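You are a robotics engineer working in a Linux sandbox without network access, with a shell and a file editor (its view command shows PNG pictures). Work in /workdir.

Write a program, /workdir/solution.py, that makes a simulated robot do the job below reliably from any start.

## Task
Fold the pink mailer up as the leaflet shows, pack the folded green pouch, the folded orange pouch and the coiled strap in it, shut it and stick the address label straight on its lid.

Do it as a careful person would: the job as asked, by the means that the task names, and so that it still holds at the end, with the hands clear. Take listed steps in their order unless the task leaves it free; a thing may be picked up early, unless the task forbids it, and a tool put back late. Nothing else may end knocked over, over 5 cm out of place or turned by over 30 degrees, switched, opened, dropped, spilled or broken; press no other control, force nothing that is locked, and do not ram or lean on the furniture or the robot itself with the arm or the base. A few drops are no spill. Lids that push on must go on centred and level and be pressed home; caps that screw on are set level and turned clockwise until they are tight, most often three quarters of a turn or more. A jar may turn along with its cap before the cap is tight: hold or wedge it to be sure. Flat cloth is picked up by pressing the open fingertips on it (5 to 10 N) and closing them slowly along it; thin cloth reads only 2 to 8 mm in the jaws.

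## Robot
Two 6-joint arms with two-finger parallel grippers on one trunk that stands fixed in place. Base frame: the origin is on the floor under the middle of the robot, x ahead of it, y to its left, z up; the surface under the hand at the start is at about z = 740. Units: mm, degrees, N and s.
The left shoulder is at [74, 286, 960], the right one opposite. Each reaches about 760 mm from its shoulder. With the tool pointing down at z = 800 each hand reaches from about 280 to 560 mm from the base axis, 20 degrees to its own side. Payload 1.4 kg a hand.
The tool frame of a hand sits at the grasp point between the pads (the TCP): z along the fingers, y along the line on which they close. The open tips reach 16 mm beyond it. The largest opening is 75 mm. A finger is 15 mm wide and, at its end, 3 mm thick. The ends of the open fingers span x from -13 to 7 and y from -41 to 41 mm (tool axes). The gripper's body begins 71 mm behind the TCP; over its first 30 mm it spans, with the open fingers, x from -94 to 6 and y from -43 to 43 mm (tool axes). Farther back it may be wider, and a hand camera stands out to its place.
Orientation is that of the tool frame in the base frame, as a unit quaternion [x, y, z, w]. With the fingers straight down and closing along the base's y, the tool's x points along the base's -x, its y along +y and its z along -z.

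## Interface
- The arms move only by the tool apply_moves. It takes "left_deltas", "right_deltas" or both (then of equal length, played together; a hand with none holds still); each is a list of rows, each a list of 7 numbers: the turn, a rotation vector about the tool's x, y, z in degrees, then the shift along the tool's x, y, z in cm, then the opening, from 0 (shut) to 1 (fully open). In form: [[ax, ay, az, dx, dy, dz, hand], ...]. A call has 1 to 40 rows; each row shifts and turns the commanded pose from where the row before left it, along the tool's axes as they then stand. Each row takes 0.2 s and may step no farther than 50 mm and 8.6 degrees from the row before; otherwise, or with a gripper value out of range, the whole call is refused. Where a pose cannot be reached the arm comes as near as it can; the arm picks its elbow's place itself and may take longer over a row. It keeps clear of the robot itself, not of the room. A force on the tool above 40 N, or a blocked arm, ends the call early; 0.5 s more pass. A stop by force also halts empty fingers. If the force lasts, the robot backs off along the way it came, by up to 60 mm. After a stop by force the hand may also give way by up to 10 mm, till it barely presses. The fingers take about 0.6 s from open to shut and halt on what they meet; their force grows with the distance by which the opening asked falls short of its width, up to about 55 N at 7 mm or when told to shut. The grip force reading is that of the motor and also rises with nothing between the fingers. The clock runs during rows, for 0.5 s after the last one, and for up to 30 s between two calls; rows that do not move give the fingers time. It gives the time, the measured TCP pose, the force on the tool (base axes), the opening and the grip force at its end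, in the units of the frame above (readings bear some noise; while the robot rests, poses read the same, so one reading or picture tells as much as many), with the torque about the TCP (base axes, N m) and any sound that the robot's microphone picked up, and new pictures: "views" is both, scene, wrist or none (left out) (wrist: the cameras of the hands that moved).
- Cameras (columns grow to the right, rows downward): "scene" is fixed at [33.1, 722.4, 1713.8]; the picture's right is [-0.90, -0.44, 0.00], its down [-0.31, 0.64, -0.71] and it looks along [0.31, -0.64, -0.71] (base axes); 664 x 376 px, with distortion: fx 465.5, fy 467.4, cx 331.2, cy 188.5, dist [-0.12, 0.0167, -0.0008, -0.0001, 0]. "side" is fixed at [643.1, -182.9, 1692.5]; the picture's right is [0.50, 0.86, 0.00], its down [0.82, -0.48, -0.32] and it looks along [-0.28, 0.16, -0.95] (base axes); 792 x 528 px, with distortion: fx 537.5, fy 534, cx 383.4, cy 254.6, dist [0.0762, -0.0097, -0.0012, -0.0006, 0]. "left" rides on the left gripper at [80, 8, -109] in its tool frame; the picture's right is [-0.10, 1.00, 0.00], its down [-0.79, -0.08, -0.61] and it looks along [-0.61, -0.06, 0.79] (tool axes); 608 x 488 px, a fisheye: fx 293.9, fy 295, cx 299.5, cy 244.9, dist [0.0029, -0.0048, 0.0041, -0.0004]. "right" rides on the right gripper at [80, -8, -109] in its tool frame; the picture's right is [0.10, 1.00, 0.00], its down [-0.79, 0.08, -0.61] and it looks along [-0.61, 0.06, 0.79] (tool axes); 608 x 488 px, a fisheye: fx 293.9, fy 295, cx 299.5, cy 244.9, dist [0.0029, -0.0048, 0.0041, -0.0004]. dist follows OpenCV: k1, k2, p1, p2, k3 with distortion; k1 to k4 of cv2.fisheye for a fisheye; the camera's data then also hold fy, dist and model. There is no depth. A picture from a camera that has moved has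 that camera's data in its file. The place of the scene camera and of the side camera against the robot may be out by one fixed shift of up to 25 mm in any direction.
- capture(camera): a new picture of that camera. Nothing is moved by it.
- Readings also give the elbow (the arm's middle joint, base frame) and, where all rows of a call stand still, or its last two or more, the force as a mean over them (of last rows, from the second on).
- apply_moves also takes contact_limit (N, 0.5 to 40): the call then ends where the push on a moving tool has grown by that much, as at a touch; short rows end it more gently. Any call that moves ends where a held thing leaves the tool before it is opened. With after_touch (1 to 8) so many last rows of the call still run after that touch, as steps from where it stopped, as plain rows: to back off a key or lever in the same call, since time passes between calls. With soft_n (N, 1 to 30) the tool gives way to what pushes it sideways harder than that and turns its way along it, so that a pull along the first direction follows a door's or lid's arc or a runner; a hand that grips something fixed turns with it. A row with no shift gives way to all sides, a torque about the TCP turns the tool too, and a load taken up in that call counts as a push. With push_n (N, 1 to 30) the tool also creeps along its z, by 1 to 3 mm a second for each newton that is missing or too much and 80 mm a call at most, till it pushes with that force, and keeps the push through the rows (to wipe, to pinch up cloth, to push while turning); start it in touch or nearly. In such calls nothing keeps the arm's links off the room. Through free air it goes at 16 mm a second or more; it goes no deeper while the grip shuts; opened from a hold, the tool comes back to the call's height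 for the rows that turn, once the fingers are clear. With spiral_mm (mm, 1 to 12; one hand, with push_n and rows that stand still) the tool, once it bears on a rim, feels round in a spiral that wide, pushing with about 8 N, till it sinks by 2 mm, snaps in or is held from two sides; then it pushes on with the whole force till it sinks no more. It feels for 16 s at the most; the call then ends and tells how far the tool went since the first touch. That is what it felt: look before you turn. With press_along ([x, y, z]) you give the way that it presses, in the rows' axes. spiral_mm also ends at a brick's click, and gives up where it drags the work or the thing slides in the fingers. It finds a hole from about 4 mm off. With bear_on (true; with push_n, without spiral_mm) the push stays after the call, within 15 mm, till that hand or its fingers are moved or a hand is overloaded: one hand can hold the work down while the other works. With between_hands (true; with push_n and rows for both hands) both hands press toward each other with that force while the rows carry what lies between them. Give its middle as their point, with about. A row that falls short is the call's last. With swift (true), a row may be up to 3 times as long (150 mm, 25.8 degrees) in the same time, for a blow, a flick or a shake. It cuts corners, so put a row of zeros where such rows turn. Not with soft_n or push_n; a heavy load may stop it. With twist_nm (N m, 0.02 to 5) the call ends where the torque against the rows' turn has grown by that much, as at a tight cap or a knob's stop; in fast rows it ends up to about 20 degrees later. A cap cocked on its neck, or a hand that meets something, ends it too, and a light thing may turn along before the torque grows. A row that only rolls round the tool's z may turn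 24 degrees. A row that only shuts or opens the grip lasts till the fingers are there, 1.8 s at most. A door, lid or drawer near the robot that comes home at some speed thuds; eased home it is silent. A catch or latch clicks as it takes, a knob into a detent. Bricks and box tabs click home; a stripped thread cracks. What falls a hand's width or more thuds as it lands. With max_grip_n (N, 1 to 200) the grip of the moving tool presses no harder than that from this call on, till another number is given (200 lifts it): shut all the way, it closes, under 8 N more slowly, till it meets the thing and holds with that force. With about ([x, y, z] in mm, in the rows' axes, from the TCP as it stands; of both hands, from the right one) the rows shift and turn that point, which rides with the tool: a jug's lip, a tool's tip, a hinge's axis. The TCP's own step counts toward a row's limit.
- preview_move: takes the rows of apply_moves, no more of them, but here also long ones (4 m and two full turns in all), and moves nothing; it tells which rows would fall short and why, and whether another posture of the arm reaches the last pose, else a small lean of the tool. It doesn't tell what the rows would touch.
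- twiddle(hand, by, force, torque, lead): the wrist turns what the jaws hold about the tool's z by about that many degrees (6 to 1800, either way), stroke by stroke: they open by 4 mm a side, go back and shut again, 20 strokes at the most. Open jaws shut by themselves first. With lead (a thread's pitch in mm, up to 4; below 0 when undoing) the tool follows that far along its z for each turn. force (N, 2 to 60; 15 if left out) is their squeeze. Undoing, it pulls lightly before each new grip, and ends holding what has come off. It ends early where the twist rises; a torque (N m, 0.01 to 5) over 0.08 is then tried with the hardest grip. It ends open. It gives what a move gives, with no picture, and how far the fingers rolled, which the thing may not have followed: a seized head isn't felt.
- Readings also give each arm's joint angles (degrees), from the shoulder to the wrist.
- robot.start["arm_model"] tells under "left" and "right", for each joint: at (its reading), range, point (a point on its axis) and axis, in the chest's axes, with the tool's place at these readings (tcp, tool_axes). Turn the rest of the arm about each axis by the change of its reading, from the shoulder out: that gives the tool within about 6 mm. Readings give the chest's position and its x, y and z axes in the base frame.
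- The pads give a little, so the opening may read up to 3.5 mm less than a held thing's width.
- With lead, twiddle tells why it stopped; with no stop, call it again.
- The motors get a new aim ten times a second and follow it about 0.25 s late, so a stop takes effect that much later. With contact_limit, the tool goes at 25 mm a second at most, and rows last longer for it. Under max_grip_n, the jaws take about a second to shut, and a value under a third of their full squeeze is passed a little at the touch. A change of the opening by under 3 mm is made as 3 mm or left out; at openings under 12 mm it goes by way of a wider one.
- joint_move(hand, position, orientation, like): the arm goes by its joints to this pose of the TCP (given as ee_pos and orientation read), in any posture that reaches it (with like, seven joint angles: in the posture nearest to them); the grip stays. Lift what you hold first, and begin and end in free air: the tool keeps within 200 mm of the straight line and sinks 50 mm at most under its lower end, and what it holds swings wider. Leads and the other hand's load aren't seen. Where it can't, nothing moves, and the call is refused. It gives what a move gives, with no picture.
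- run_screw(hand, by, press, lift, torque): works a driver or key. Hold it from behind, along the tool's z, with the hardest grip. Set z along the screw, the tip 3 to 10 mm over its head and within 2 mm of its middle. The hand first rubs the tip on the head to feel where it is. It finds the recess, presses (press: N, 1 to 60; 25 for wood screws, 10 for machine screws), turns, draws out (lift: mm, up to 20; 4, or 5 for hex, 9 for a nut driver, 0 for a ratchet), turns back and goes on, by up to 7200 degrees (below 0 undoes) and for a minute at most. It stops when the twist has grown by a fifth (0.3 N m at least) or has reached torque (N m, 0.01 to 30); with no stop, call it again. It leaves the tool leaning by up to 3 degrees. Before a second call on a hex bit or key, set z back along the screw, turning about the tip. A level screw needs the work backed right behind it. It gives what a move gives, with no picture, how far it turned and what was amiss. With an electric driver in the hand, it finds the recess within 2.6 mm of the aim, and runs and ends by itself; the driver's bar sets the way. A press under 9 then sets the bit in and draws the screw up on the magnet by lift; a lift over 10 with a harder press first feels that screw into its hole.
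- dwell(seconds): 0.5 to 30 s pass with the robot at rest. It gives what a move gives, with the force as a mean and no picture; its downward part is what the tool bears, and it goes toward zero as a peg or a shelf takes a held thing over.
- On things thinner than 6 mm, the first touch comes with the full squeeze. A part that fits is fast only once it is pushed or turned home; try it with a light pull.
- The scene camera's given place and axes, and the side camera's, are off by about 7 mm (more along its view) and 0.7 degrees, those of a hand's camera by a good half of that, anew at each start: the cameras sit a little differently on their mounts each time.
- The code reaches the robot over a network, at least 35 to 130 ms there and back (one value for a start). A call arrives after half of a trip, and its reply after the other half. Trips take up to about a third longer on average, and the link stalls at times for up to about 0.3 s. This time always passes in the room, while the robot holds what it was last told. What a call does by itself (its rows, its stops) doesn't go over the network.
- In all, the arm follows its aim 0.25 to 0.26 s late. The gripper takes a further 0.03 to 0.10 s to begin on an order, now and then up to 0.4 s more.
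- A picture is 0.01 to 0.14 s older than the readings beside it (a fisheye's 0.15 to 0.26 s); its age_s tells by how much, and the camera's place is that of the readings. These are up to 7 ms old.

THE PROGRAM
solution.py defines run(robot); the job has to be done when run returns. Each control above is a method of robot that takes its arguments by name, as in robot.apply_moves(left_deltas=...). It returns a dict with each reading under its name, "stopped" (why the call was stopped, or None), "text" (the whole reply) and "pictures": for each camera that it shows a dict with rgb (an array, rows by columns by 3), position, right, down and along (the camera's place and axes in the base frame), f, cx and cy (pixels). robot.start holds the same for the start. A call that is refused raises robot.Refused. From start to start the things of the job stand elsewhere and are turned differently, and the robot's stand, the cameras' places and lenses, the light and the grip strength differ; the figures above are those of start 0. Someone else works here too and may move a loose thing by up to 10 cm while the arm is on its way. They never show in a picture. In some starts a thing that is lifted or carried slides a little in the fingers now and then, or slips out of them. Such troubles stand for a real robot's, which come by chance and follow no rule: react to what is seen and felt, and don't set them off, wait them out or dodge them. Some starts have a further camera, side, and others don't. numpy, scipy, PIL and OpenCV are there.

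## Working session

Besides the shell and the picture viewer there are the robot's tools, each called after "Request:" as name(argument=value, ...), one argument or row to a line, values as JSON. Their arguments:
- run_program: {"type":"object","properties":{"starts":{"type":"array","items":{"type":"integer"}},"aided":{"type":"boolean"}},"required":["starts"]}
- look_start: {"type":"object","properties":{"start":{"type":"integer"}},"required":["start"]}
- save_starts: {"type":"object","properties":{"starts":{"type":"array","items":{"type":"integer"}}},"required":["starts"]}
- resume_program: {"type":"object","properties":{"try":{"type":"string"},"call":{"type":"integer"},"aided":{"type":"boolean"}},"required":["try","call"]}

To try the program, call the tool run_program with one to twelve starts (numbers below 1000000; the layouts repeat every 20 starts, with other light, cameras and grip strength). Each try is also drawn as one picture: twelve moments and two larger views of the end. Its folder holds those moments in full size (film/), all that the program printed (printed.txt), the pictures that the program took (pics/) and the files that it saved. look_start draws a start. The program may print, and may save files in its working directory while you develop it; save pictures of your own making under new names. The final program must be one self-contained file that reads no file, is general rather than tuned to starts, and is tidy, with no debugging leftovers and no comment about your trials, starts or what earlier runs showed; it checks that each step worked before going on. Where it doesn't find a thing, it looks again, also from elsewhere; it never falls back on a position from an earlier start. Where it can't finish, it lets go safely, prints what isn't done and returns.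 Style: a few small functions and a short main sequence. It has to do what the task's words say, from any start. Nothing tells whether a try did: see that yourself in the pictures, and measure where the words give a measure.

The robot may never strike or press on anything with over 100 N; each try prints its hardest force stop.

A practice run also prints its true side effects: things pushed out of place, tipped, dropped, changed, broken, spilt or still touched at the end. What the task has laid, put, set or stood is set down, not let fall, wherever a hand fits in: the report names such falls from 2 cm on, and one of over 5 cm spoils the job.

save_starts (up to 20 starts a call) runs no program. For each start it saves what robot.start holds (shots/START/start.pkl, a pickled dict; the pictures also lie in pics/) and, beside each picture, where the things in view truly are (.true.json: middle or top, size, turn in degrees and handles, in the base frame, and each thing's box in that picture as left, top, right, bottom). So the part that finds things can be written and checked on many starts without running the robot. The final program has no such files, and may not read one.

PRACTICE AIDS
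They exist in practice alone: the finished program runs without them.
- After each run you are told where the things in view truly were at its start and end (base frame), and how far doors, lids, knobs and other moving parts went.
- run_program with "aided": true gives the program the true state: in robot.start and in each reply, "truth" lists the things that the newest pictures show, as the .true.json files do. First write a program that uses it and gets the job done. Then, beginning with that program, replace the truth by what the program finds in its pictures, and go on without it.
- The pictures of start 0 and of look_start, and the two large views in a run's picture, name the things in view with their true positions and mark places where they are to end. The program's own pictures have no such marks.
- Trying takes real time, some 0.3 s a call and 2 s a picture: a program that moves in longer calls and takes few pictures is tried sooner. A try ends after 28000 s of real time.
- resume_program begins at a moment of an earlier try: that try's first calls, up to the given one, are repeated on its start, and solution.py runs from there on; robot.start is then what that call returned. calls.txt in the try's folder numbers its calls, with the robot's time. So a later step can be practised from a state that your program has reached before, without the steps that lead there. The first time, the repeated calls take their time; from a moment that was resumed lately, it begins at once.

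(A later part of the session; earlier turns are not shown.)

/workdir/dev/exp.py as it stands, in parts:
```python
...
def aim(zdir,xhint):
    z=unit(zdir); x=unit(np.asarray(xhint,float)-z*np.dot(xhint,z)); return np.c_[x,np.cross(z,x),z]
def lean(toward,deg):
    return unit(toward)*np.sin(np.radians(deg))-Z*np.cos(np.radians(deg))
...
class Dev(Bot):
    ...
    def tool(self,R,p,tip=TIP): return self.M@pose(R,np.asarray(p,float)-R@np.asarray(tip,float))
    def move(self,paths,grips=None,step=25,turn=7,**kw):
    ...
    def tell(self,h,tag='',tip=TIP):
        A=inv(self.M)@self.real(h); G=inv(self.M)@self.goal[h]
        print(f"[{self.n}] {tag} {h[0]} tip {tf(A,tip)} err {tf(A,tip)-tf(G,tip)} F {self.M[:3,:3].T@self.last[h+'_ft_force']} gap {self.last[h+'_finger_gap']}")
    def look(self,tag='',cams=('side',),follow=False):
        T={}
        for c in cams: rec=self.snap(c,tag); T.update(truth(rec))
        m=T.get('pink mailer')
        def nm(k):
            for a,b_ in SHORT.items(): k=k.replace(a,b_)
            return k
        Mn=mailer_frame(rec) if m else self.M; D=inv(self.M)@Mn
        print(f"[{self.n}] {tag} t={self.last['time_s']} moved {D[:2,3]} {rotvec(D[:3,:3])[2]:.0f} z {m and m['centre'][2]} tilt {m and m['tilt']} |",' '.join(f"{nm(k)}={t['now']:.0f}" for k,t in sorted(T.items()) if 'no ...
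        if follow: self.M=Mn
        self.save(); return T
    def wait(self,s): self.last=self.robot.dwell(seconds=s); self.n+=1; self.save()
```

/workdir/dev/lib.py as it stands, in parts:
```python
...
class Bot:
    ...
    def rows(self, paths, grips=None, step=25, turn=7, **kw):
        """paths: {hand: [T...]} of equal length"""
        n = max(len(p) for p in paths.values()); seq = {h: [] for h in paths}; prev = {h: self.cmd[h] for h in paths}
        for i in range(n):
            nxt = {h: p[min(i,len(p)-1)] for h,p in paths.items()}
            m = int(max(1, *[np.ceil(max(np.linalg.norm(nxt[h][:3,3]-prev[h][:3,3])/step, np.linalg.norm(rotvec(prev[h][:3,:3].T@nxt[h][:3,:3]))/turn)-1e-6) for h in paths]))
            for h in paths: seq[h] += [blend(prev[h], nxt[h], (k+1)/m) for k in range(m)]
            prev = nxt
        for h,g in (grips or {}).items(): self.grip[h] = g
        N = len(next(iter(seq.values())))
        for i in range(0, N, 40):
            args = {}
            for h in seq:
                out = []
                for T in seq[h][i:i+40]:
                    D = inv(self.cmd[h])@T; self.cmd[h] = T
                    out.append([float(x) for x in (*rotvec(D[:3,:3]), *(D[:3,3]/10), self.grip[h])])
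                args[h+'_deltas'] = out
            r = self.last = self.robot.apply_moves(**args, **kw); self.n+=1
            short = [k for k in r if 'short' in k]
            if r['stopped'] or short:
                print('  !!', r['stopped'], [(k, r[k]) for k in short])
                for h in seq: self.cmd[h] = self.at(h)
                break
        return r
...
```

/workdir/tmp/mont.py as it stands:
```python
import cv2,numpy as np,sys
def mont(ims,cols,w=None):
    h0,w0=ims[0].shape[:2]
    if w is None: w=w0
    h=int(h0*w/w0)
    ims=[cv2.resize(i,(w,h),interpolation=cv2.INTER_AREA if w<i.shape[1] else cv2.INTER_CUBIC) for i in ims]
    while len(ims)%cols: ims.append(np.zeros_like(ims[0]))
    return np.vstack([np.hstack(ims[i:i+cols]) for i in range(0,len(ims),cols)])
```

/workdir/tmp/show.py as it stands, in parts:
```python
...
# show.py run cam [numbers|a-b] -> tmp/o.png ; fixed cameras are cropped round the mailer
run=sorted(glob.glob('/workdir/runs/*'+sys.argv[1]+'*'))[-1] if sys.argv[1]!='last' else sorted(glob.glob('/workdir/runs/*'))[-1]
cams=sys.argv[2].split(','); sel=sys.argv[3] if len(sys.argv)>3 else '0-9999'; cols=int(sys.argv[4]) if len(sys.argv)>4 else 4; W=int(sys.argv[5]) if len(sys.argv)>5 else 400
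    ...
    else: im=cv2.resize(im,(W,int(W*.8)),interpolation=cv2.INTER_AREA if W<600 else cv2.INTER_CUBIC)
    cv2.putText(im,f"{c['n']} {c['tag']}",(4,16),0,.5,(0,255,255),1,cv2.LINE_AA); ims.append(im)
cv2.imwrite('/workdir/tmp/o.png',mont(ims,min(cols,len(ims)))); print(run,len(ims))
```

View /workdir/tmp/o.png

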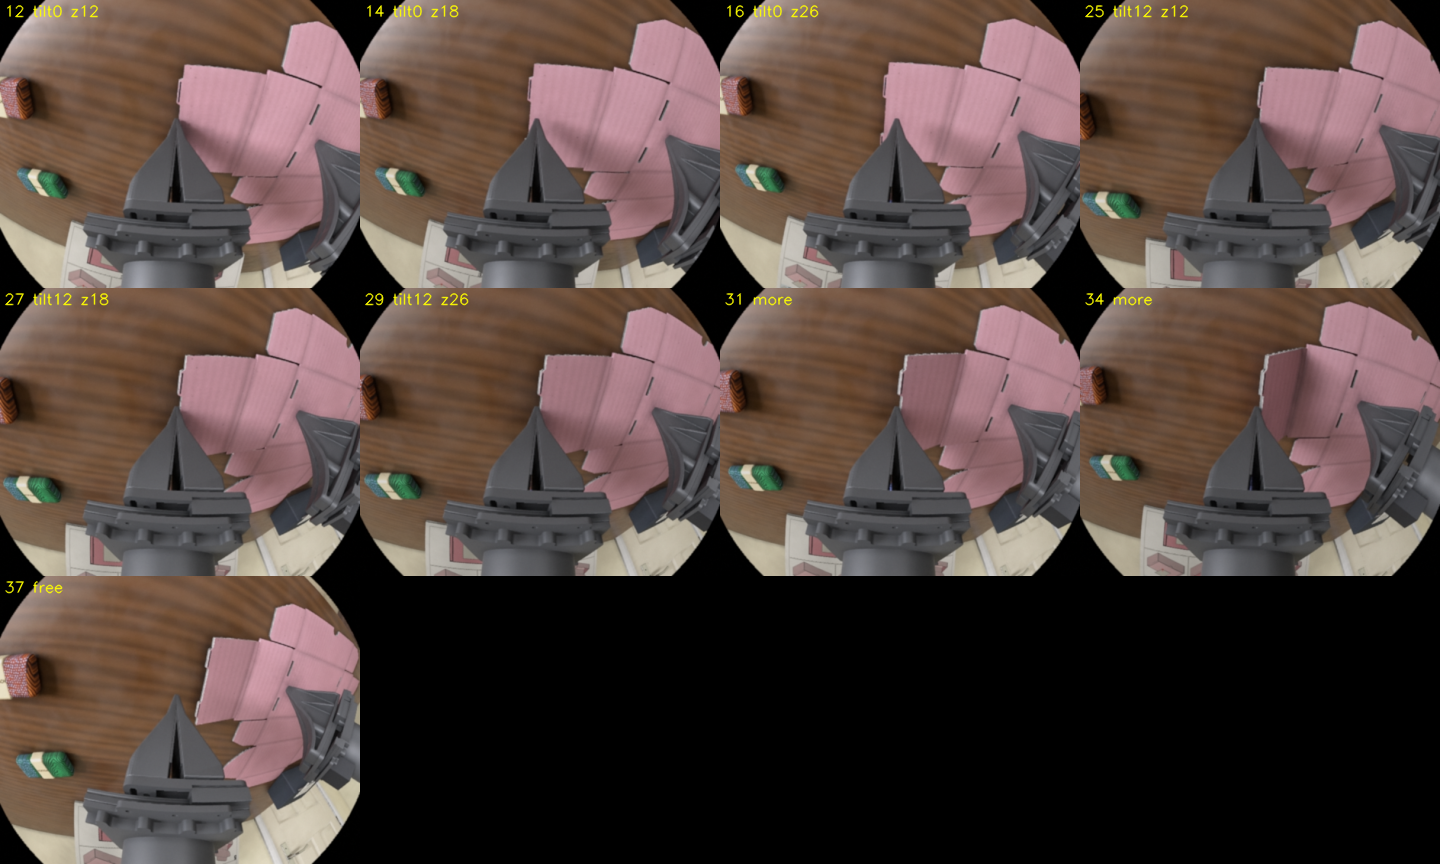

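```bash
cd /workdir; python3 - <<'E'
s=open('dev/lib.py').read()
s=s.replace("            short = [k for k in r if 'short' in k]\n","""            short = [k for k in r if 'short' in k]
            extra = [l for l in r['text'].split('\\n') if not l.startswith(('time_s','left_','right_','chest','left joints allow','right joints allow'))]
            if extra: print('  ..', extra)
""")
open('dev/lib.py','w').write(s)
E
cat > solution.py <<'E'
import sys; sys.path.insert(0,'/workdir/dev')
from exp import *
def run(robot):
    b=Dev(robot)
    RL=aim(lean([1,0,0],30),[-1,-.5,0]); RR=aim(lean([-1,0,0],14),[0,-1,0])
    b.move({'left':b.tool(RL,[-100,-80,150]),'right':b.tool(RR,[160,-80,150])},{'left':0,'right':0})
    b.move({'left':b.tool(RL,[-40,-80,30]),'right':b.tool(RR,[155,-80,30])})
    b.move({'left':b.tool(RL,[-40,-80,-16])}); b.tell('left')
    def P(a,pre,r=52): 
        a=np.radians(a); return [92.4+r*np.cos(a)+4-pre,-80,max(-1,r*np.sin(a)-np.clip(np.degrees(a)-10,0,60)*.2)]
    b.move({'right':[b.tool(RR,[155,-80,-1]),b.tool(RR,[130,-80,-1])]},step=8); b.tell('right')
    b.move({'right':[b.tool(RR,P(a,pre)) for a,pre in ((5,18),(10,17),(15,16),(20,14),(25,12),(30,10))]}); b.tell('right'); b.look('30',('right',))
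    for top in (45,60,90,120,150):
        b.move({'right':[b.tool(RR,P(a,6,52 if a<90 else 52-min(a-90,30)*.3)) for a in np.arange(30,top+1,5)]}); b.tell('right'); b.look(f'at{top}',('right',))
        b.move({'right':[b.tool(RR,P(a,-4,52)) for a in np.arange(top,14,-10)]}); b.look(f'back',('right',))
        b.wait(10); b.look('later',('right',))
        b.tell('left')
E
```

```text
(no output)
```

Request:
run_program(
  starts=[1],
  aided=true,
)

```text
start 1: the program ran to its end; ended at 93 s after 36 calls; force stops 0; side effects: post box front is still touched; picture: runs/007_start1/film.png
truly, at the start (base frame, mm): pink mailer middle [390.0, 30.0, 741.0], turned -79.0 degrees; folded green pouch middle [590.0, -368.0, 749.0], turned -75.0 degrees; pink mailer inside top [394.0, 31.0, 743.0], turned -79.0 degrees; folded orange pouch middle [447.0, -394.0, 749.0], turned 95.0 degrees; coiled strap middle [584.0, -140.0, 749.0], turned -96.0 degrees; address label middle [617.0, 230.0, 815.0], turned -74.0 degrees; pink mailer left inner wall middle [353.0, 220.0, 741.0], turned to 0.0 degrees (shut 90.0, open 0.0); pink mailer left wall top middle [359.0, 188.0, 741.0], turned to 0.0 degrees (shut 90.0, open 0.0); pink mailer left outer wall middle [366.0, 154.0, 741.0], turned to -0.0 degrees (shut 90.0, open 0.0); pink mailer left front ear middle [283.0, 129.0, 741.0], turned to -0.0 degrees (shut 90.0, open 0.0); pink mailer left back ear middle [452.0, 162.0, 741.0], turned to 0.0 degrees (shut 90.0, open 0.0); pink mailer left lid wing middle [539.0, 168.0, 741.0], turned to 0.0 degrees (shut 90.0, open 0.0)
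truly, at the end (base frame, mm): pink mailer middle [392.0, 26.0, 742.0], turned -79.0 degrees; folded green pouch middle [590.0, -368.0, 749.0], turned -75.0 degrees; pink mailer inside top [396.0, 27.0, 743.0], turned -79.0 degrees; folded orange pouch middle [447.0, -394.0, 749.0], turned 95.0 degrees; coiled strap middle [584.0, -140.0, 749.0], turned -96.0 degrees; address label middle [617.0, 230.0, 815.0], turned -74.0 degrees; pink mailer right front ear middle [330.0, -106.0, 742.0], turned to 0.0 degrees (shut 90.0, open 0.0); pink mailer front wall middle [307.0, 10.0, 741.0], turned to 0.0 degrees (shut 90.0, open 0.0); pink mailer left front ear middle [285.0, 125.0, 742.0], turned to 0.0 degrees (shut 90.0, open 0.0); pink mailer right wall top middle [423.0, -131.0, 742.0], turned to -0.0 degrees (shut 90.0, open 0.0); pink mailer right outer wall middle [416.0, -98.0, 742.0], turned to 0.0 degrees (shut 90.0, open 0.0); pink mailer right inner wall middle [429.0, -164.0, 742.0], turned to -0.0 degrees (shut 90.0, open 0.0); pink mailer left outer wall middle [368.0, 150.0, 742.0], turned to 0.0 degrees (shut 90.0, open 0.0); pink mailer left wall top middle [361.0, 184.0, 742.0], turned to -0.0 degrees (shut 90.0, open 0.0); pink mailer left inner wall middle [355.0, 216.0, 742.0], turned to -0.0 degrees (shut 90.0, open 0.0); pink mailer right back ear middle [499.0, -73.0, 742.0], turned to 0.0 degrees (shut 90.0, open 0.0)
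truly, parts that move: pink mailer left inner wall turns from 90 (shut) to 0 (open) degrees: 0 at the start, 0 to 0 on the way, -0 at the end; pink mailer left wall top turns from 90 (shut) to 0 (open) degrees: 0 at the start, 0 to 0 on the way, -0 at the end; pink mailer left outer wall turns from 90 (shut) to 0 (open) degrees: -0 at the start, -0 to -0 on the way, 0 at the end; pink mailer left front ear turns from 90 (shut) to 0 (open) degrees: -0 at the start, -0 to -0 on the way, 0 at the end; pink mailer left back ear turns from 90 (shut) to 0 (open) degrees: 0 at the start, 0 to 0 on the way, 0 at the end; pink mailer left lid wing turns from 90 (shut) to 0 (open) degrees: 0 at the start, 0 to 0 on the way, 0 at the end; pink mailer right front ear turns from 90 (shut) to 0 (open) degrees: -0 at the start, -0 to -0 on the way, 0 at the end; pink mailer right wall top turns from 90 (shut) to 0 (open) degrees: 0 at the start, 0 to 0 on the way, -0 at the end
```

```bash
cd /workdir; cut -c1-170 $(ls -d runs/* | tail -1)/log.txt; python3 tmp/show.py last right 0-999 6 280
```

```text
[3]  l tip [-36.8 -77.9   3.9] err [ 3.2  2.1 19.9] F [-5.3 -0.3 15.7] gap 0.0
[4]  r tip [145.8 -80.3  -0.8] err [15.8 -0.3  0.2] F [ 6.  -0.2  2.7] gap 0.0
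[5]  r tip [135.7 -80.4  19.3] err [ 4.3 -0.4 -2.7] F [-0.1 -0.3 -0.4] gap 0.0
[6] 30 t=10.4 moved [2.2 0.6] 0 z 742.0 tilt 0 | fwall=0 Lfear=0 Linn=-0 Lout=0 Ltop=-0 Rbear=0 Rfear=0 Rinn=-0 Rout=0 Rtop=-0
[7]  r tip [130.2 -81.2  27. ] err [ 3.  -1.2 -2.8] F [0.6 0.3 0.3] gap 0.0
[8] at45 t=11.9 moved [2.2 0.6] 0 z 742.0 tilt 0 | fwall=0 Lfear=0 Linn=-0 Lout=0 Ltop=-0 Rbear=0 Rfear=0 Rinn=-0 Rout=0 Rtop=-0
[10] back t=13.3 moved [2.3 1.6] 0 z 742.0 tilt 0 | fwall=0 Lfear=0 Linn=-0 Lout=0 Ltop=-0 Rbear=0 Rfear=0 Rinn=-0 Rout=0 Rtop=-0
[12] later t=24.0 moved [3.3 1.4] 0 z 742.0 tilt 0 | fwall=0 Lfear=0 Linn=-0 Lout=0 Ltop=-0 Rbear=0 Rfear=0 Rinn=-0 Rout=0 Rtop=-0
[12]  l tip [-36.6 -77.8   3.9] err [ 3.4  2.2 19.9] F [-6.1 -1.9 14.7] gap 0.0
[13]  r tip [117.2 -81.2  32.2] err [ 0.8 -1.2 -2.8] F [-0.1  0.2 -0.3] gap 0.0
[14] at60 t=26.1 moved [3.3 1.4] 0 z 742.0 tilt 0 | fwall=0 Lfear=0 Linn=-0 Lout=0 Ltop=-0 Rbear=0 Rfear=0 Rinn=-0 Rout=0 Rtop=-0
[16] back t=27.8 moved [3.3 1.4] 0 z 742.0 tilt 0 | fwall=0 Lfear=0 Linn=-0 Lout=0 Ltop=-0 Rbear=0 Rfear=0 Rinn=-0 Rout=0 Rtop=-0
[18] later t=38.6 moved [3.3 1.4] 0 z 742.0 tilt 0 | fwall=0 Lfear=0 Linn=-0 Lout=0 Ltop=-0 Rbear=0 Rfear=0 Rinn=-0 Rout=0 Rtop=-0
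[18]  l tip [-36.3 -77.7   3.9] err [ 3.7  2.3 19.9] F [-6.1 -1.5 14.5] gap 0.0
[19]  r tip [ 91.3 -80.7  40. ] err [ 0.9 -0.7  0. ] F [ 1.4 -2.7 -0.2] gap 0.0
[20] at90 t=41.9 moved [3.3 1.4] 0 z 742.0 tilt 0 | bwall=-0 fwall=0 Lfear=0 Linn=-0 Lout=0 Ltop=-0 Rfear=0 Rinn=-0 Rout=0 Rtop=-0
[22] back t=44.2 moved [3.3 1.4] 0 z 742.0 tilt 0 | fwall=0 Lfear=0 Linn=-0 Lout=0 Ltop=-0 Rbear=0 Rfear=0 Rinn=-0 Rout=0 Rtop=-0
[24] later t=54.8 moved [3.3 1.4] 0 z 742.0 tilt 0 | fwall=0 Lfear=0 Linn=-0 Lout=0 Ltop=-0 Rbear=0 Rfear=0 Rinn=-0 Rout=0 Rtop=-0
[24]  l tip [-36.  -77.7   4.1] err [ 4.   2.3 20.1] F [-5.3 -0.8 14.8] gap 0.0
[25]  r tip [ 70.3 -80.7  27.3] err [ 1.4 -0.7  2. ] F [ 0.8 -0.2  0.5] gap 0.0
[26] at120 t=59.3 moved [3.3 1.4] 0 z 742.0 tilt 0 | bwall=-0 fwall=0 Lfear=0 Linn=-0 Lout=0 Ltop=-0 Rfear=0 Rinn=-0 Rout=0 Rtop=-0
[28] back t=62.2 moved [3.3 1.4] 0 z 742.0 tilt 0 | fwall=0 Lfear=0 Linn=-0 Lout=0 Ltop=-0 Rbear=0 Rfear=0 Rinn=-0 Rout=0 Rtop=-0
[30] later t=72.9 moved [4.3 1.2] 0 z 742.0 tilt 0 | fwall=0 Lfear=0 Linn=-0 Lout=0 Ltop=-0 Rbear=0 Rfear=0 Rinn=-0 Rout=0 Rtop=-0
[30]  l tip [-35.7 -77.6   4.1] err [ 4.3  2.4 20.1] F [-5.1 -0.9 15.1] gap 0.0
[31]  r tip [ 54.6 -80.1  11.8] err [ 1.5 -0.1  2.3] F [ 1.1 -0.9  0.1] gap 0.0
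[32] at150 t=78.6 moved [4.3 1.2] 0 z 742.0 tilt 0 | bwall=-0 fwall=0 Lfear=0 Linn=-0 Lout=0 Ltop=-0 Rfear=0 Rinn=-0 Rout=0 Rtop=-0
[34] back t=82.1 moved [4.3 1.2] 0 z 742.0 tilt 0 | fwall=0 Lfear=0 Linn=-0 Lout=0 Ltop=-0 Rbear=0 Rfear=0 Rinn=-0 Rout=0 Rtop=-0
[36] later t=92.8 moved [4.3 1.2] 0 z 742.0 tilt 0 | fwall=0 Lfear=0 Linn=-0 Lout=0 Ltop=-0 Rbear=0 Rfear=0 Rinn=-0 Rout=0 Rtop=-0
[36]  l tip [-35.3 -77.2   3.9] err [ 4.7  2.8 19.9] F [-4.7 -0.9 14.9] gap 0.0
/workdir/runs/007_start1 16
```

View /workdir/tmp/o.png

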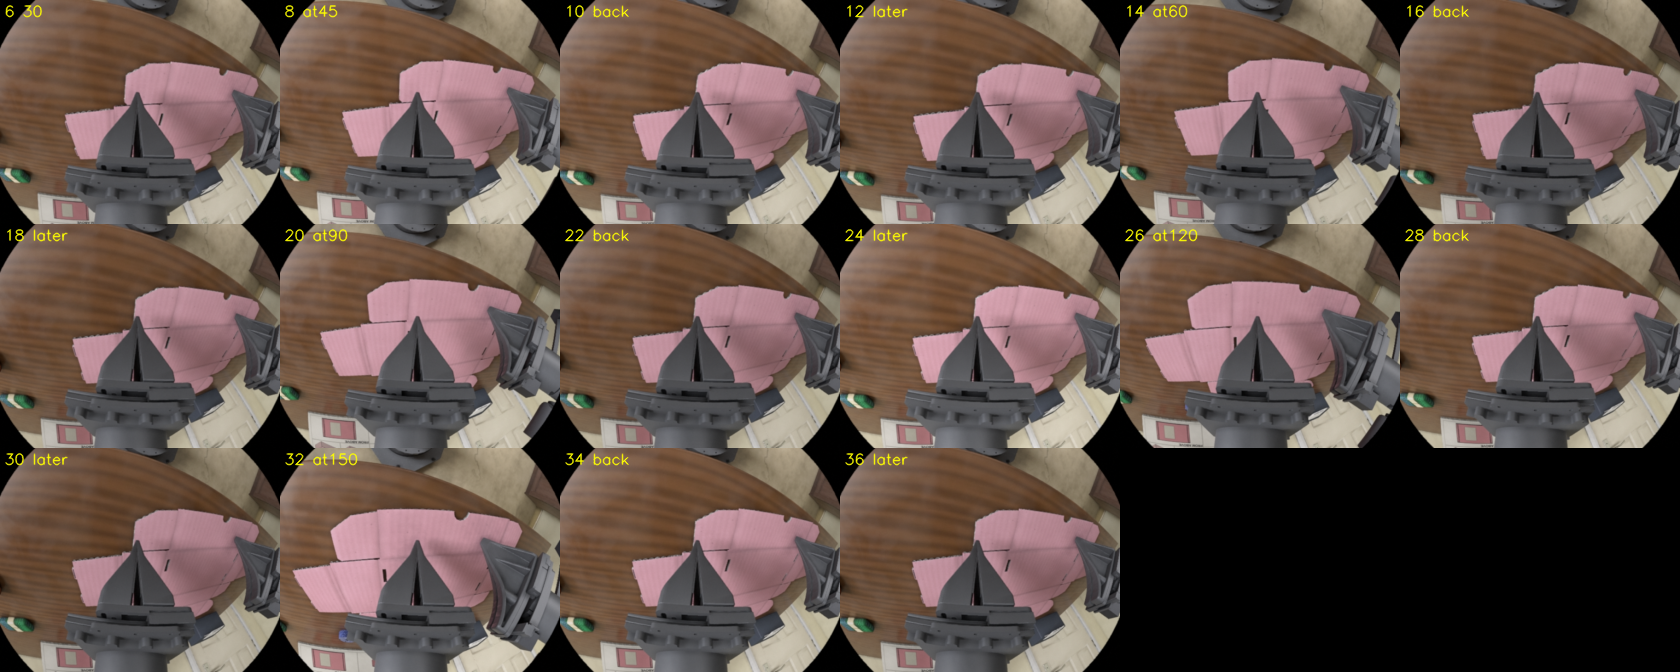

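```bash
cd /workdir; python3 - <<'E'
s=open('dev/exp.py').read()
s=s.replace("def look(self,tag='',cams=('side',),follow=False):","def look(self,tag='',cams=('side',),follow=False,only=None):")
s=s.replace("""if 'now' in t))""","""if 'now' in t and (abs(t['now'])>.5 if only is None else nm(k) in only)))""")
open('dev/exp.py','w').write(s)
E
cat > solution.py <<'E'
import sys; sys.path.insert(0,'/workdir/dev')
from exp import *
def run(robot):
    b=Dev(robot)
    RL=aim(lean([1,0,0],15),[-1,-.5,0]); RR=aim(lean([-1,0,0],14),[0,-1,0])
    b.move({'left':b.tool(RL,[-100,-80,150]),'right':b.tool(RR,[160,-80,150])},{'left':0,'right':0})
    for g,tilt,pre in ((0,8,15),(0,8,30),(1,0,15),(1,10,15),(1,25,15),(1,10,30),(1,25,30)):
        RR=aim(lean([-1,0,0],tilt),[0,-1,0])
        sy=-np.sign(RR[0,1]); tip=[0,sy*2.8,16] if g==0 else [0,-sy*37.5,16]
        z0=np.sin(np.radians(tilt))*(5.6 if g==0 else 2.8)
        b.move({'left':b.tool(RL,[-40,-80,20]),'right':b.tool(RR,[155,-80,30],tip)},{'right':g})
        b.look('start',('right',),follow=True)
        b.move({'left':b.tool(RL,[-40,-80,-16]),'right':b.tool(RR,[152,-80,z0-1],tip)},step=10)
        b.move({'right':b.tool(RR,[144-pre,-80,z0-2],tip)},step=6); b.tell('right',f'g{g} tilt{tilt} pre{pre}',tip)
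        b.move({'right':b.tool(RR,[144-pre,-80,z0+10],tip)},step=3); b.tell('right','',tip); T=b.look('10',('right',))
        if T['right front ear']['now']>3:
            b.move({'right':b.tool(RR,[144-pre,-80,z0+20],tip)},step=3); b.tell('right','',tip); T=b.look('20',('right',))
            b.move({'right':b.tool(RR,[165,-80,z0+20],tip)}); T=b.look('free',('right',))
            b.move({'right':b.tool(RR,[165,-80,60],tip)})
            b.move({'right':[b.tool(RR,[135,-80,60],tip),b.tool(RR,[135,-80,0],tip),b.tool(RR,[135,-80,30],tip)]})
E
```

```text
(no output)
```

Request:
run_program(
  starts=[1],
  aided=true,
)

```text
start 1: the program ran to its end; ended at 62 s after 61 calls; force stops 0; side effects: post box front is still touched; picture: runs/008_start1/film.png
truly, at the start (base frame, mm): pink mailer middle [390.0, 30.0, 741.0], turned -79.0 degrees; folded green pouch middle [590.0, -368.0, 749.0], turned -75.0 degrees; pink mailer inside top [394.0, 31.0, 743.0], turned -79.0 degrees; folded orange pouch middle [447.0, -394.0, 749.0], turned 95.0 degrees; coiled strap middle [584.0, -140.0, 749.0], turned -96.0 degrees; address label middle [617.0, 230.0, 815.0], turned -74.0 degrees; pink mailer left inner wall middle [353.0, 220.0, 741.0], turned to 0.0 degrees (shut 90.0, open 0.0); pink mailer left wall top middle [359.0, 188.0, 741.0], turned to 0.0 degrees (shut 90.0, open 0.0); pink mailer left outer wall middle [366.0, 154.0, 741.0], turned to -0.0 degrees (shut 90.0, open 0.0); pink mailer left front ear middle [283.0, 129.0, 741.0], turned to -0.0 degrees (shut 90.0, open 0.0); pink mailer left back ear middle [452.0, 162.0, 741.0], turned to 0.0 degrees (shut 90.0, open 0.0); pink mailer left lid wing middle [539.0, 168.0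, 741.0], turned to 0.0 degrees (shut 90.0, open 0.0)
truly, at the end (base frame, mm): pink mailer middle [390.0, 30.0, 742.0], turned -79.0 degrees; folded green pouch middle [590.0, -368.0, 749.0], turned -75.0 degrees; pink mailer inside top [394.0, 31.0, 743.0], turned -79.0 degrees; folded orange pouch middle [447.0, -394.0, 749.0], turned 95.0 degrees; coiled strap middle [584.0, -140.0, 749.0], turned -96.0 degrees; address label middle [617.0, 230.0, 815.0], turned -74.0 degrees; pink mailer right front ear middle [328.0, -101.0, 741.0], turned to 0.0 degrees (shut 90.0, open 0.0); pink mailer front wall middle [304.0, 14.0, 741.0], turned to -0.0 degrees (shut 90.0, open 0.0); pink mailer left front ear middle [283.0, 129.0, 742.0], turned to 0.0 degrees (shut 90.0, open 0.0); pink mailer right outer wall middle [414.0, -94.0, 742.0], turned to -0.0 degrees (shut 90.0, open 0.0); pink mailer right wall top middle [420.0, -127.0, 742.0], turned to -0.0 degrees (shut 90.0, open 0.0); pink mailer left outer wall middle [366.0, 154.0, 742.0], turned to 0.0 degrees (shut 90.0, open 0.0); pink mailer right inner wall middle [426.0, -160.0, 742.0], turned to -0.0 degrees (shut 90.0, open 0.0); pink mailer left wall top middle [359.0, 188.0, 742.0], turned to -0.0 degrees (shut 90.0, open 0.0); pink mailer left inner wall middle [353.0, 220.0, 742.0], turned to -0.0 degrees (shut 90.0, open 0.0); pink mailer right back ear middle [496.0, -69.0, 742.0], turned to 0.0 degrees (shut 90.0, open 0.0)
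truly, parts that move: pink mailer left inner wall turns from 90 (shut) to 0 (open) degrees: 0 at the start, 0 to 0 on the way, -0 at the end; pink mailer left wall top turns from 90 (shut) to 0 (open) degrees: 0 at the start, 0 to 0 on the way, -0 at the end; pink mailer left outer wall turns from 90 (shut) to 0 (open) degrees: -0 at the start, -0 to -0 on the way, 0 at the end; pink mailer left front ear turns from 90 (shut) to 0 (open) degrees: -0 at the start, -0 to -0 on the way, 0 at the end; pink mailer left back ear turns from 90 (shut) to 0 (open) degrees: 0 at the start, 0 to 0 on the way, 0 at the end; pink mailer left lid wing turns from 90 (shut) to 0 (open) degrees: 0 at the start, 0 to 0 on the way, 0 at the end; pink mailer right front ear turns from 90 (shut) to 0 (open) degrees: -0 at the start, -0 to 7.4 on the way, 0 at the end; pink mailer right wall top turns from 90 (shut) to 0 (open) degrees: 0 at the start, 0 to 0 on the way, -0 at the end
```

```bash
cd /workdir; cut -c1-170 $(ls -d runs/* | tail -1)/log.txt
```

```text
[3] start t=5.4 moved [0. 0.] 0 z 741.0 tilt 0 | 
[5] g0 tilt8 pre15 r tip [140.5 -79.9  -0.2] err [11.5  0.1  1. ] F [ 4.4 -1.9  1.3] gap 0.0
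[6]  r tip [135.6 -81.5   7.4] err [ 6.6 -1.5 -3.3] F [ 0.6  0.5 -0.7] gap 0.0
[7] 10 t=9.7 moved [0. 0.] 0 z 742.0 tilt 0 | Rfear=1
[9] start t=10.8 moved [0. 0.] 0 z 742.0 tilt 0 | Rfear=1
[11] g0 tilt8 pre30 r tip [139.3 -79.5  -0.1] err [25.3  0.5  1.1] F [ 8.  -2.9  1.1] gap 0.0
[12]  r tip [139.2 -79.1   5.3] err [25.2  0.9 -5.5] F [ 5.3  0.2 -0.9] gap 0.0
[13] 10 t=15.7 moved [0. 0.] 0 z 742.0 tilt 0 | Rfear=5
[14]  r tip [117.2 -81.4  18.1] err [ 3.2 -1.4 -2.7] F [ 1.4  0.2 -1.6] gap 0.0
[15] 20 t=17.1 moved [0. 0.] 0 z 742.0 tilt 0 | 
[17] free t=18.4 moved [0. 0.] 0 z 742.0 tilt 0 | 
[21] start t=22.5 moved [0. 0.] 0 z 742.0 tilt 0 | 
[23] g1 tilt0 pre15 r tip [132.5 -78.9   2.1] err [3.5 1.1 4.1] F [ 3.  -3.4  2. ] gap 74.7
[24]  r tip [132.4 -81.1   9.3] err [ 3.4 -1.1 -0.7] F [-0.   0.8 -0.2] gap 75.1
[25] 10 t=26.8 moved [0. 0.] 0 z 742.0 tilt 0 | 
[27] start t=27.9 moved [0. 0.] 0 z 742.0 tilt 0 | 
[29] g1 tilt10 pre15 r tip [141.1 -81.3  -0.6] err [12.1 -1.3  0.9] F [ 3.9 -0.4  0.9] gap 75.1
[30]  r tip [141.1 -81.2   6.8] err [12.1 -1.2 -3.6] F [ 2.1  0.7 -1.6] gap 75.1
[31] 10 t=32.3 moved [0. 0.] 0 z 742.0 tilt 0 | Rfear=7
[32]  r tip [134.  -79.6  18. ] err [ 5.   0.4 -2.5] F [ 0.   1.1 -1.4] gap 75.1
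[33] 20 t=33.7 moved [0. 0.] 0 z 742.0 tilt 0 | 
[35] free t=34.8 moved [0. 0.] 0 z 742.0 tilt 0 | 
[39] start t=39.1 moved [0. 0.] 0 z 742.0 tilt 0 | 
[41] g1 tilt25 pre15 r tip [138.7 -79.5   2.7] err [9.7 0.5 3.5] F [4.3 0.9 1.7] gap 75.1
[42]  r tip [132.9 -81.    9. ] err [ 3.9 -1.  -2.2] F [-0.2  1.2 -1.1] gap 75.1
[43] 10 t=43.4 moved [0. 0.] 0 z 742.0 tilt 0 | 
[45] start t=44.7 moved [0. 0.] 0 z 742.0 tilt 0 | 
[47] g1 tilt10 pre30 r tip [139.9 -82.    0.5] err [25.9 -2.   2. ] F [ 6.4 -1.6  0.8] gap 75.1
[48]  r tip [139.5 -81.7   7.8] err [25.5 -1.7 -2.7] F [ 5.5  0.2 -1.9] gap 75.1
[49] 10 t=49.5 moved [0. 0.] 0 z 742.0 tilt 0 | Rfear=7
[50]  r tip [120.  -84.3  19.1] err [ 6.  -4.3 -1.4] F [ 0.  -0.3 -0.5] gap 75.1
[51] 20 t=51.2 moved [0. 0.] 0 z 742.0 tilt 0 | 
[53] free t=52.5 moved [0. 0.] 0 z 742.0 tilt 0 | 
[57] start t=56.7 moved [0. 0.] 0 z 742.0 tilt 0 | 
[59] g1 tilt25 pre30 r tip [115.9 -79.6   2.9] err [1.9 0.4 3.7] F [-0.3  2.3  0.9] gap 75.1
[60]  r tip [115.9 -80.8   9.8] err [ 1.9 -0.8 -1.3] F [ 0.3  1.7 -1.4] gap 75.1
[61] 10 t=61.8 moved [0. 0.] 0 z 742.0 tilt 0 | 
```

```bash
cd /workdir; cat > solution.py <<'E'
import sys; sys.path.insert(0,'/workdir/dev')
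from exp import *
def run(robot):
    b=Dev(robot)
    RL=aim(lean([1,0,0],15),[-1,-.5,0]); RR=aim(lean([-1,0,0],14),[0,-1,0])
    b.move({'left':b.tool(RL,[-100,-80,150]),'right':b.tool(RR,[160,-80,150])},{'left':0,'right':0})
    for g,tilt,pre in ((1,10,22),):
        RR=aim(lean([-1,0,0],tilt),[0,-1,0])
        sy=-np.sign(RR[0,1]); tip=[0,sy*2.8,16] if g==0 else [0,-sy*37.5,16]
        z0=np.sin(np.radians(tilt))*(5.6 if g==0 else 2.8)
        b.move({'left':b.tool(RL,[-60,-80,20]),'right':b.tool(RR,[155,-80,30],tip)},{'right':g})
        b.move({'left':b.tool(RL,[-60,-80,-16]),'right':b.tool(RR,[152,-80,z0-3],tip)},step=10); b.look('0',('right',))
        b.move({'right':b.tool(RR,[144-pre,-80,z0-3],tip)},step=6); b.tell('right',f'g{g} tilt{tilt} pre{pre}',tip); b.look('0',('right',))
        for z in range(4,30,3):
            b.move({'right':b.tool(RR,[144-pre-z*z/104,-80,z],tip)},step=3); b.tell('right','',tip); T=b.look(f'{z}',('right',))
E
cat > tmp/zoom.py <<'E'
import sys,glob,pickle; sys.path.insert(0,'/workdir/dev'); sys.path.insert(0,'/workdir/tmp')
from lib import *
from mont import mont
run=sorted(glob.glob('/workdir/runs/*'))[-1] if sys.argv[1]=='last' else sorted(glob.glob('/workdir/runs/*'+sys.argv[1]+'*'))[-1]
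x0,y0,x1,y1=map(int,sys.argv[4].split(',')); want=set()
for p in sys.argv[3].split(','):
    a=p.split('-'); want|=set(range(int(a[0]),int(a[-1])+1))
ims=[];W=int(sys.argv[6])
for f in sorted(glob.glob(run+f'/snap_*{sys.argv[2]}.pkl')):
    c=pickle.load(open(f,'rb'))
    if c['n'] not in want: continue
    im=cv2.resize(c['rgb'][y0:y1,x0:x1,::-1],(W,W*(y1-y0)//(x1-x0)),interpolation=cv2.INTER_CUBIC); cv2.putText(im,f"{c['n']} {c['tag']}",(4,16),0,.5,(0,255,255),1,cv2.LINE_AA); ims.append(im)
cv2.imwrite('/workdir/tmp/o.png',mont(ims,int(sys.argv[5])))
E
```

```text
(no output)
```

Request:
run_program(
  starts=[1],
  aided=true,
)

```text
start 1: the program ran to its end; ended at 19 s after 24 calls; force stops 0; side effects: post box front is still touched; post box right front ear is still touched; picture: runs/009_start1/film.png
truly, at the start (base frame, mm): pink mailer middle [390.0, 30.0, 741.0], turned -79.0 degrees; folded green pouch middle [590.0, -368.0, 749.0], turned -75.0 degrees; pink mailer inside top [394.0, 31.0, 743.0], turned -79.0 degrees; folded orange pouch middle [447.0, -394.0, 749.0], turned 95.0 degrees; coiled strap middle [584.0, -140.0, 749.0], turned -96.0 degrees; address label middle [617.0, 230.0, 815.0], turned -74.0 degrees; pink mailer left inner wall middle [353.0, 220.0, 741.0], turned to 0.0 degrees (shut 90.0, open 0.0); pink mailer left wall top middle [359.0, 188.0, 741.0], turned to 0.0 degrees (shut 90.0, open 0.0); pink mailer left outer wall middle [366.0, 154.0, 741.0], turned to -0.0 degrees (shut 90.0, open 0.0); pink mailer left front ear middle [283.0, 129.0, 741.0], turned to -0.0 degrees (shut 90.0, open 0.0); pink mailer left back ear middle [452.0, 162.0, 741.0], turned to 0.0 degrees (shut 90.0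, open 0.0); pink mailer left lid wing middle [539.0, 168.0, 741.0], turned to 0.0 degrees (shut 90.0, open 0.0)
truly, at the end (base frame, mm): pink mailer middle [390.0, 30.0, 742.0], turned -79.0 degrees; folded green pouch middle [590.0, -368.0, 749.0], turned -75.0 degrees; pink mailer inside top [394.0, 31.0, 743.0], turned -79.0 degrees; folded orange pouch middle [447.0, -394.0, 749.0], turned 95.0 degrees; coiled strap middle [584.0, -140.0, 749.0], turned -96.0 degrees; address label middle [617.0, 230.0, 815.0], turned -74.0 degrees; pink mailer right front ear middle [327.0, -98.0, 754.0], turned to 29.1 degrees (shut 90.0, open 0.0); pink mailer left front ear middle [283.0, 129.0, 742.0], turned to 0.0 degrees (shut 90.0, open 0.0); pink mailer front wall middle [305.0, 14.0, 741.0], turned to -0.0 degrees (shut 90.0, open 0.0); pink mailer right outer wall middle [414.0, -94.0, 742.0], turned to -0.0 degrees (shut 90.0, open 0.0); pink mailer left outer wall middle [366.0, 154.0, 742.0], turned to 0.0 degrees (shut 90.0, open 0.0); pink mailer right wall top middle [420.0, -127.0, 742.0], turned to -0.0 degrees (shut 90.0, open 0.0); pink mailer left wall top middle [359.0, 188.0, 742.0], turned to -0.0 degrees (shut 90.0, open 0.0); pink mailer right inner wall middle [426.0, -160.0, 742.0], turned to -0.0 degrees (shut 90.0, open 0.0); pink mailer left inner wall middle [353.0, 220.0, 742.0], turned to -0.0 degrees (shut 90.0, open 0.0); pink mailer right back ear middle [496.0, -69.0, 742.0], turned to -0.0 degrees (shut 90.0, open 0.0)
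truly, parts that move: pink mailer left inner wall turns from 90 (shut) to 0 (open) degrees: 0 at the start, 0 to 0 on the way, -0 at the end; pink mailer left wall top turns from 90 (shut) to 0 (open) degrees: 0 at the start, 0 to 0 on the way, -0 at the end; pink mailer left outer wall turns from 90 (shut) to 0 (open) degrees: -0 at the start, -0 to -0 on the way, 0 at the end; pink mailer left front ear turns from 90 (shut) to 0 (open) degrees: -0 at the start, -0 to -0 on the way, 0 at the end; pink mailer left back ear turns from 90 (shut) to 0 (open) degrees: 0 at the start, 0 to 0 on the way, 0 at the end; pink mailer left lid wing turns from 90 (shut) to 0 (open) degrees: 0 at the start, 0 to 0 on the way, 0 at the end; pink mailer right front ear turns from 90 (shut) to 0 (open) degrees: -0 at the start, -0 to 29.1 on the way, 29.1 at the end; pink mailer right wall top turns from 90 (shut) to 0 (open) degrees: 0 at the start, 0 to 0 on the way, -0 at the end
```

```bash
cd /workdir; cut -c1-170 $(ls -d runs/* | tail -1)/log.txt; python3 tmp/zoom.py last right 0-999 180,160,300,250 4 360
```

```text
[4] 0 t=6.9 moved [0. 0.] 0 z 742.0 tilt 0 | 
[5] g1 tilt10 pre22 r tip [140.5 -79.   -0.5] err [18.5  1.   2. ] F [ 5.  -1.2  1.3] gap 75.1
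[6] 0 t=8.6 moved [0. 0.] 0 z 742.0 tilt 0 | 
[7]  r tip [140.6 -78.5   1. ] err [18.7  1.5 -3. ] F [ 3.1  3.8 -2.6] gap 75.1
[8] 4 t=9.9 moved [0. 0.] 0 z 742.0 tilt 0 | Rfear=1
[9]  r tip [140.5 -78.7   2.8] err [19.   1.3 -4.2] F [ 4.   1.  -1.4] gap 75.1
[10] 7 t=10.9 moved [0. 0.] 0 z 742.0 tilt 0 | Rfear=3
[11]  r tip [140.  -78.4   6.7] err [18.9  1.6 -3.3] F [ 2.7  3.8 -2.1] gap 75.1
[12] 10 t=12.0 moved [0. 0.] 0 z 742.0 tilt 0 | Rfear=7
[13]  r tip [139.6 -78.8   9. ] err [19.3  1.2 -4. ] F [ 4.1  0.1 -0.6] gap 75.1
[14] 13 t=13.1 moved [0. 0.] 0 z 742.0 tilt 0 | Rfear=10
[15]  r tip [139.1 -78.7  11.7] err [19.5  1.3 -4.3] F [ 3.5  1.2 -0.8] gap 75.1
[16] 16 t=14.2 moved [0. 0.] 0 z 742.0 tilt 0 | Rfear=13
[17]  r tip [138.6 -78.8  14.4] err [20.   1.2 -4.6] F [4.6 0.2 0.1] gap 75.1
[18] 19 t=15.2 moved [0. 0.] 0 z 742.0 tilt 0 | Rfear=16
[19]  r tip [137.5 -78.9  18.2] err [20.1  1.1 -3.8] F [ 3.3  1.2 -1.6] gap 75.1
[20] 22 t=16.3 moved [0. 0.] 0 z 742.0 tilt 0 | Rfear=20
[21]  r tip [136.  -79.   21.4] err [20.1  1.  -3.6] F [ 3.9  0.7 -0.9] gap 75.1
[22] 25 t=17.4 moved [0. 0.] 0 z 742.0 tilt 0 | Rfear=24
[23]  r tip [133.8 -78.8  25.6] err [19.4  1.2 -2.4] F [ 5.4  0.1 -0.5] gap 75.1
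[24] 28 t=18.5 moved [0. 0.] 0 z 742.0 tilt 0 | Rfear=29
```

View /workdir/tmp/o.png

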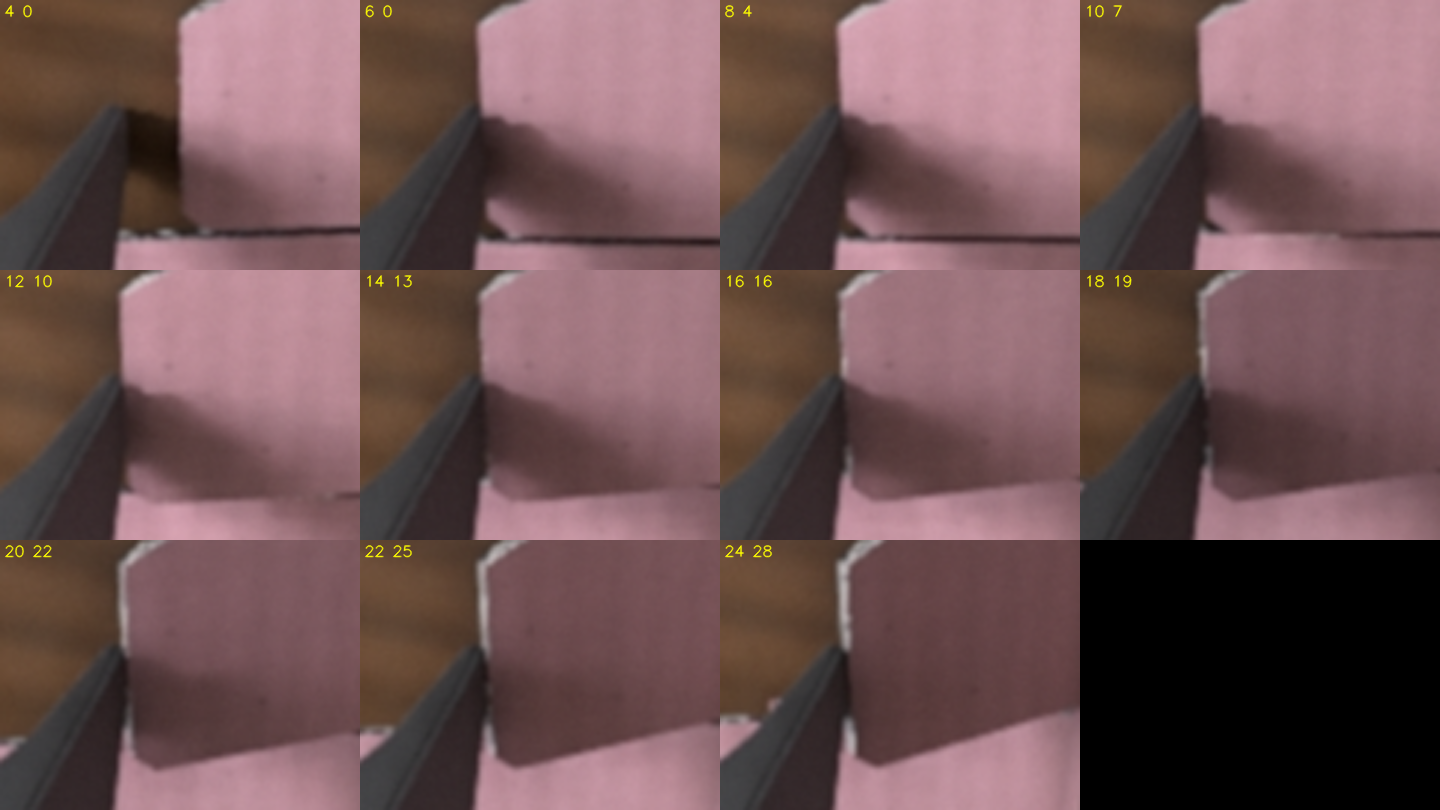

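```bash
cd /workdir
cat > solution.py <<'E'
import sys; sys.path.insert(0,'/workdir/dev')
from exp import *
def run(robot):
    b=Dev(robot,('009_start1',24))
    RR=aim(lean([-1,0,0],10),[0,-1,0]); sy=-np.sign(RR[0,1]); tip=[0,-sy*37.5,16]
    def P(a,r,pre): 
        a=np.radians(a); return b.tool(RR,[92.4+r*np.cos(a)+1.4*np.sin(a)-pre,-80,1.4+r*np.sin(a)],tip)
    b.move({'right':[P(a,52,pre) for a,pre in ((35,20),(40,15),(45,10))]},step=2); b.tell('right','',tip); b.look('45',('right',))
    b.move({'right':[b.tool(RR,[150,-80,35],tip)]}); b.look('free',('right',)); b.wait(5);  b.look('later',('right',))
    b.move({'right':[b.tool(RR,[152,-80,3],tip)]})
    for top in (60,90,120,150):
        b.move({'right':[b.tool(RR,[138,-80,8],tip),b.tool(RR,[128,-80,20],tip)]+[P(a,42,0) for a in np.arange(50,top+1,10)]},step=3); b.tell('right','',tip); b.look(f'at{top}',('right',))
        b.move({'right':[P(a,42,-3) for a in np.arange(top,49,-10)]+[b.tool(RR,[135,-80,25],tip),b.tool(RR,[152,-80,15],tip)]}); b.look(f'back',('right',))
        b.wait(3); b.look('later',('right',)); b.wait(20); b.look('later',('right',))
        b.move({'right':[b.tool(RR,[152,-80,5],tip)]})
E
```

```text
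(no output)
```

Request:
resume_program(
  try="009_start1",
  call=24,
  aided=true,
)

```text
start 1: the program ran to its end; ended at 168 s after 44 calls; force stops 0; side effects: post box front is still touched; picture: runs/010_start1/film.png
truly, at the start (base frame, mm): pink mailer middle [390.0, 30.0, 741.0], turned -79.0 degrees; folded green pouch middle [590.0, -368.0, 749.0], turned -75.0 degrees; pink mailer inside top [394.0, 31.0, 743.0], turned -79.0 degrees; folded orange pouch middle [447.0, -394.0, 749.0], turned 95.0 degrees; coiled strap middle [584.0, -140.0, 749.0], turned -96.0 degrees; address label middle [617.0, 230.0, 815.0], turned -74.0 degrees; pink mailer left inner wall middle [353.0, 220.0, 741.0], turned to 0.0 degrees (shut 90.0, open 0.0); pink mailer left wall top middle [359.0, 188.0, 741.0], turned to 0.0 degrees (shut 90.0, open 0.0); pink mailer left outer wall middle [366.0, 154.0, 741.0], turned to -0.0 degrees (shut 90.0, open 0.0); pink mailer left front ear middle [283.0, 129.0, 741.0], turned to -0.0 degrees (shut 90.0, open 0.0); pink mailer left back ear middle [452.0, 162.0, 741.0], turned to 0.0 degrees (shut 90.0, open 0.0); pink mailer left lid wing middle [539.0, 168.0, 741.0], turned to 0.0 degrees (shut 90.0, open 0.0)
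truly, at the end (base frame, mm): pink mailer middle [390.0, 30.0, 742.0], turned -79.0 degrees; folded green pouch middle [590.0, -368.0, 749.0], turned -75.0 degrees; pink mailer inside top [394.0, 31.0, 743.0], turned -79.0 degrees; folded orange pouch middle [447.0, -394.0, 749.0], turned 95.0 degrees; coiled strap middle [584.0, -140.0, 749.0], turned -96.0 degrees; address label middle [617.0, 230.0, 815.0], turned -74.0 degrees; pink mailer right front ear middle [327.0, -96.0, 758.0], turned to 41.2 degrees (shut 90.0, open 0.0); pink mailer left front ear middle [284.0, 129.0, 742.0], turned to 0.0 degrees (shut 90.0, open 0.0); pink mailer front wall middle [305.0, 13.0, 741.0], turned to -0.0 degrees (shut 90.0, open 0.0); pink mailer right wall top middle [420.0, -128.0, 742.0], turned to 0.0 degrees (shut 90.0, open 0.0); pink mailer right outer wall middle [414.0, -94.0, 742.0], turned to -0.0 degrees (shut 90.0, open 0.0); pink mailer right inner wall middle [426.0, -160.0, 742.0], turned to 0.0 degrees (shut 90.0, open 0.0); pink mailer left outer wall middle [366.0, 154.0, 742.0], turned to 0.0 degrees (shut 90.0, open 0.0); pink mailer left wall top middle [360.0, 187.0, 742.0], turned to -0.0 degrees (shut 90.0, open 0.0); pink mailer left inner wall middle [353.0, 220.0, 742.0], turned to -0.0 degrees (shut 90.0, open 0.0); pink mailer right back ear middle [496.0, -69.0, 742.0], turned to -0.0 degrees (shut 90.0, open 0.0)
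truly, parts that move: pink mailer left inner wall turns from 90 (shut) to 0 (open) degrees: 0 at the start, 0 to 0 on the way, -0 at the end; pink mailer left wall top turns from 90 (shut) to 0 (open) degrees: 0 at the start, 0 to 0 on the way, -0 at the end; pink mailer left outer wall turns from 90 (shut) to 0 (open) degrees: -0 at the start, -0 to -0 on the way, 0 at the end; pink mailer left front ear turns from 90 (shut) to 0 (open) degrees: -0 at the start, -0 to -0 on the way, 0 at the end; pink mailer left back ear turns from 90 (shut) to 0 (open) degrees: 0 at the start, 0 to 0 on the way, 0 at the end; pink mailer left lid wing turns from 90 (shut) to 0 (open) degrees: 0 at the start, 0 to 0 on the way, 0 at the end; pink mailer right front ear turns from 90 (shut) to 0 (open) degrees: -0 at the start, -0 to 77.4 on the way, 41.2 at the end; pink mailer right wall top turns from 90 (shut) to 0 (open) degrees: 0 at the start, 0 to 0 on the way, 0 at the end
```

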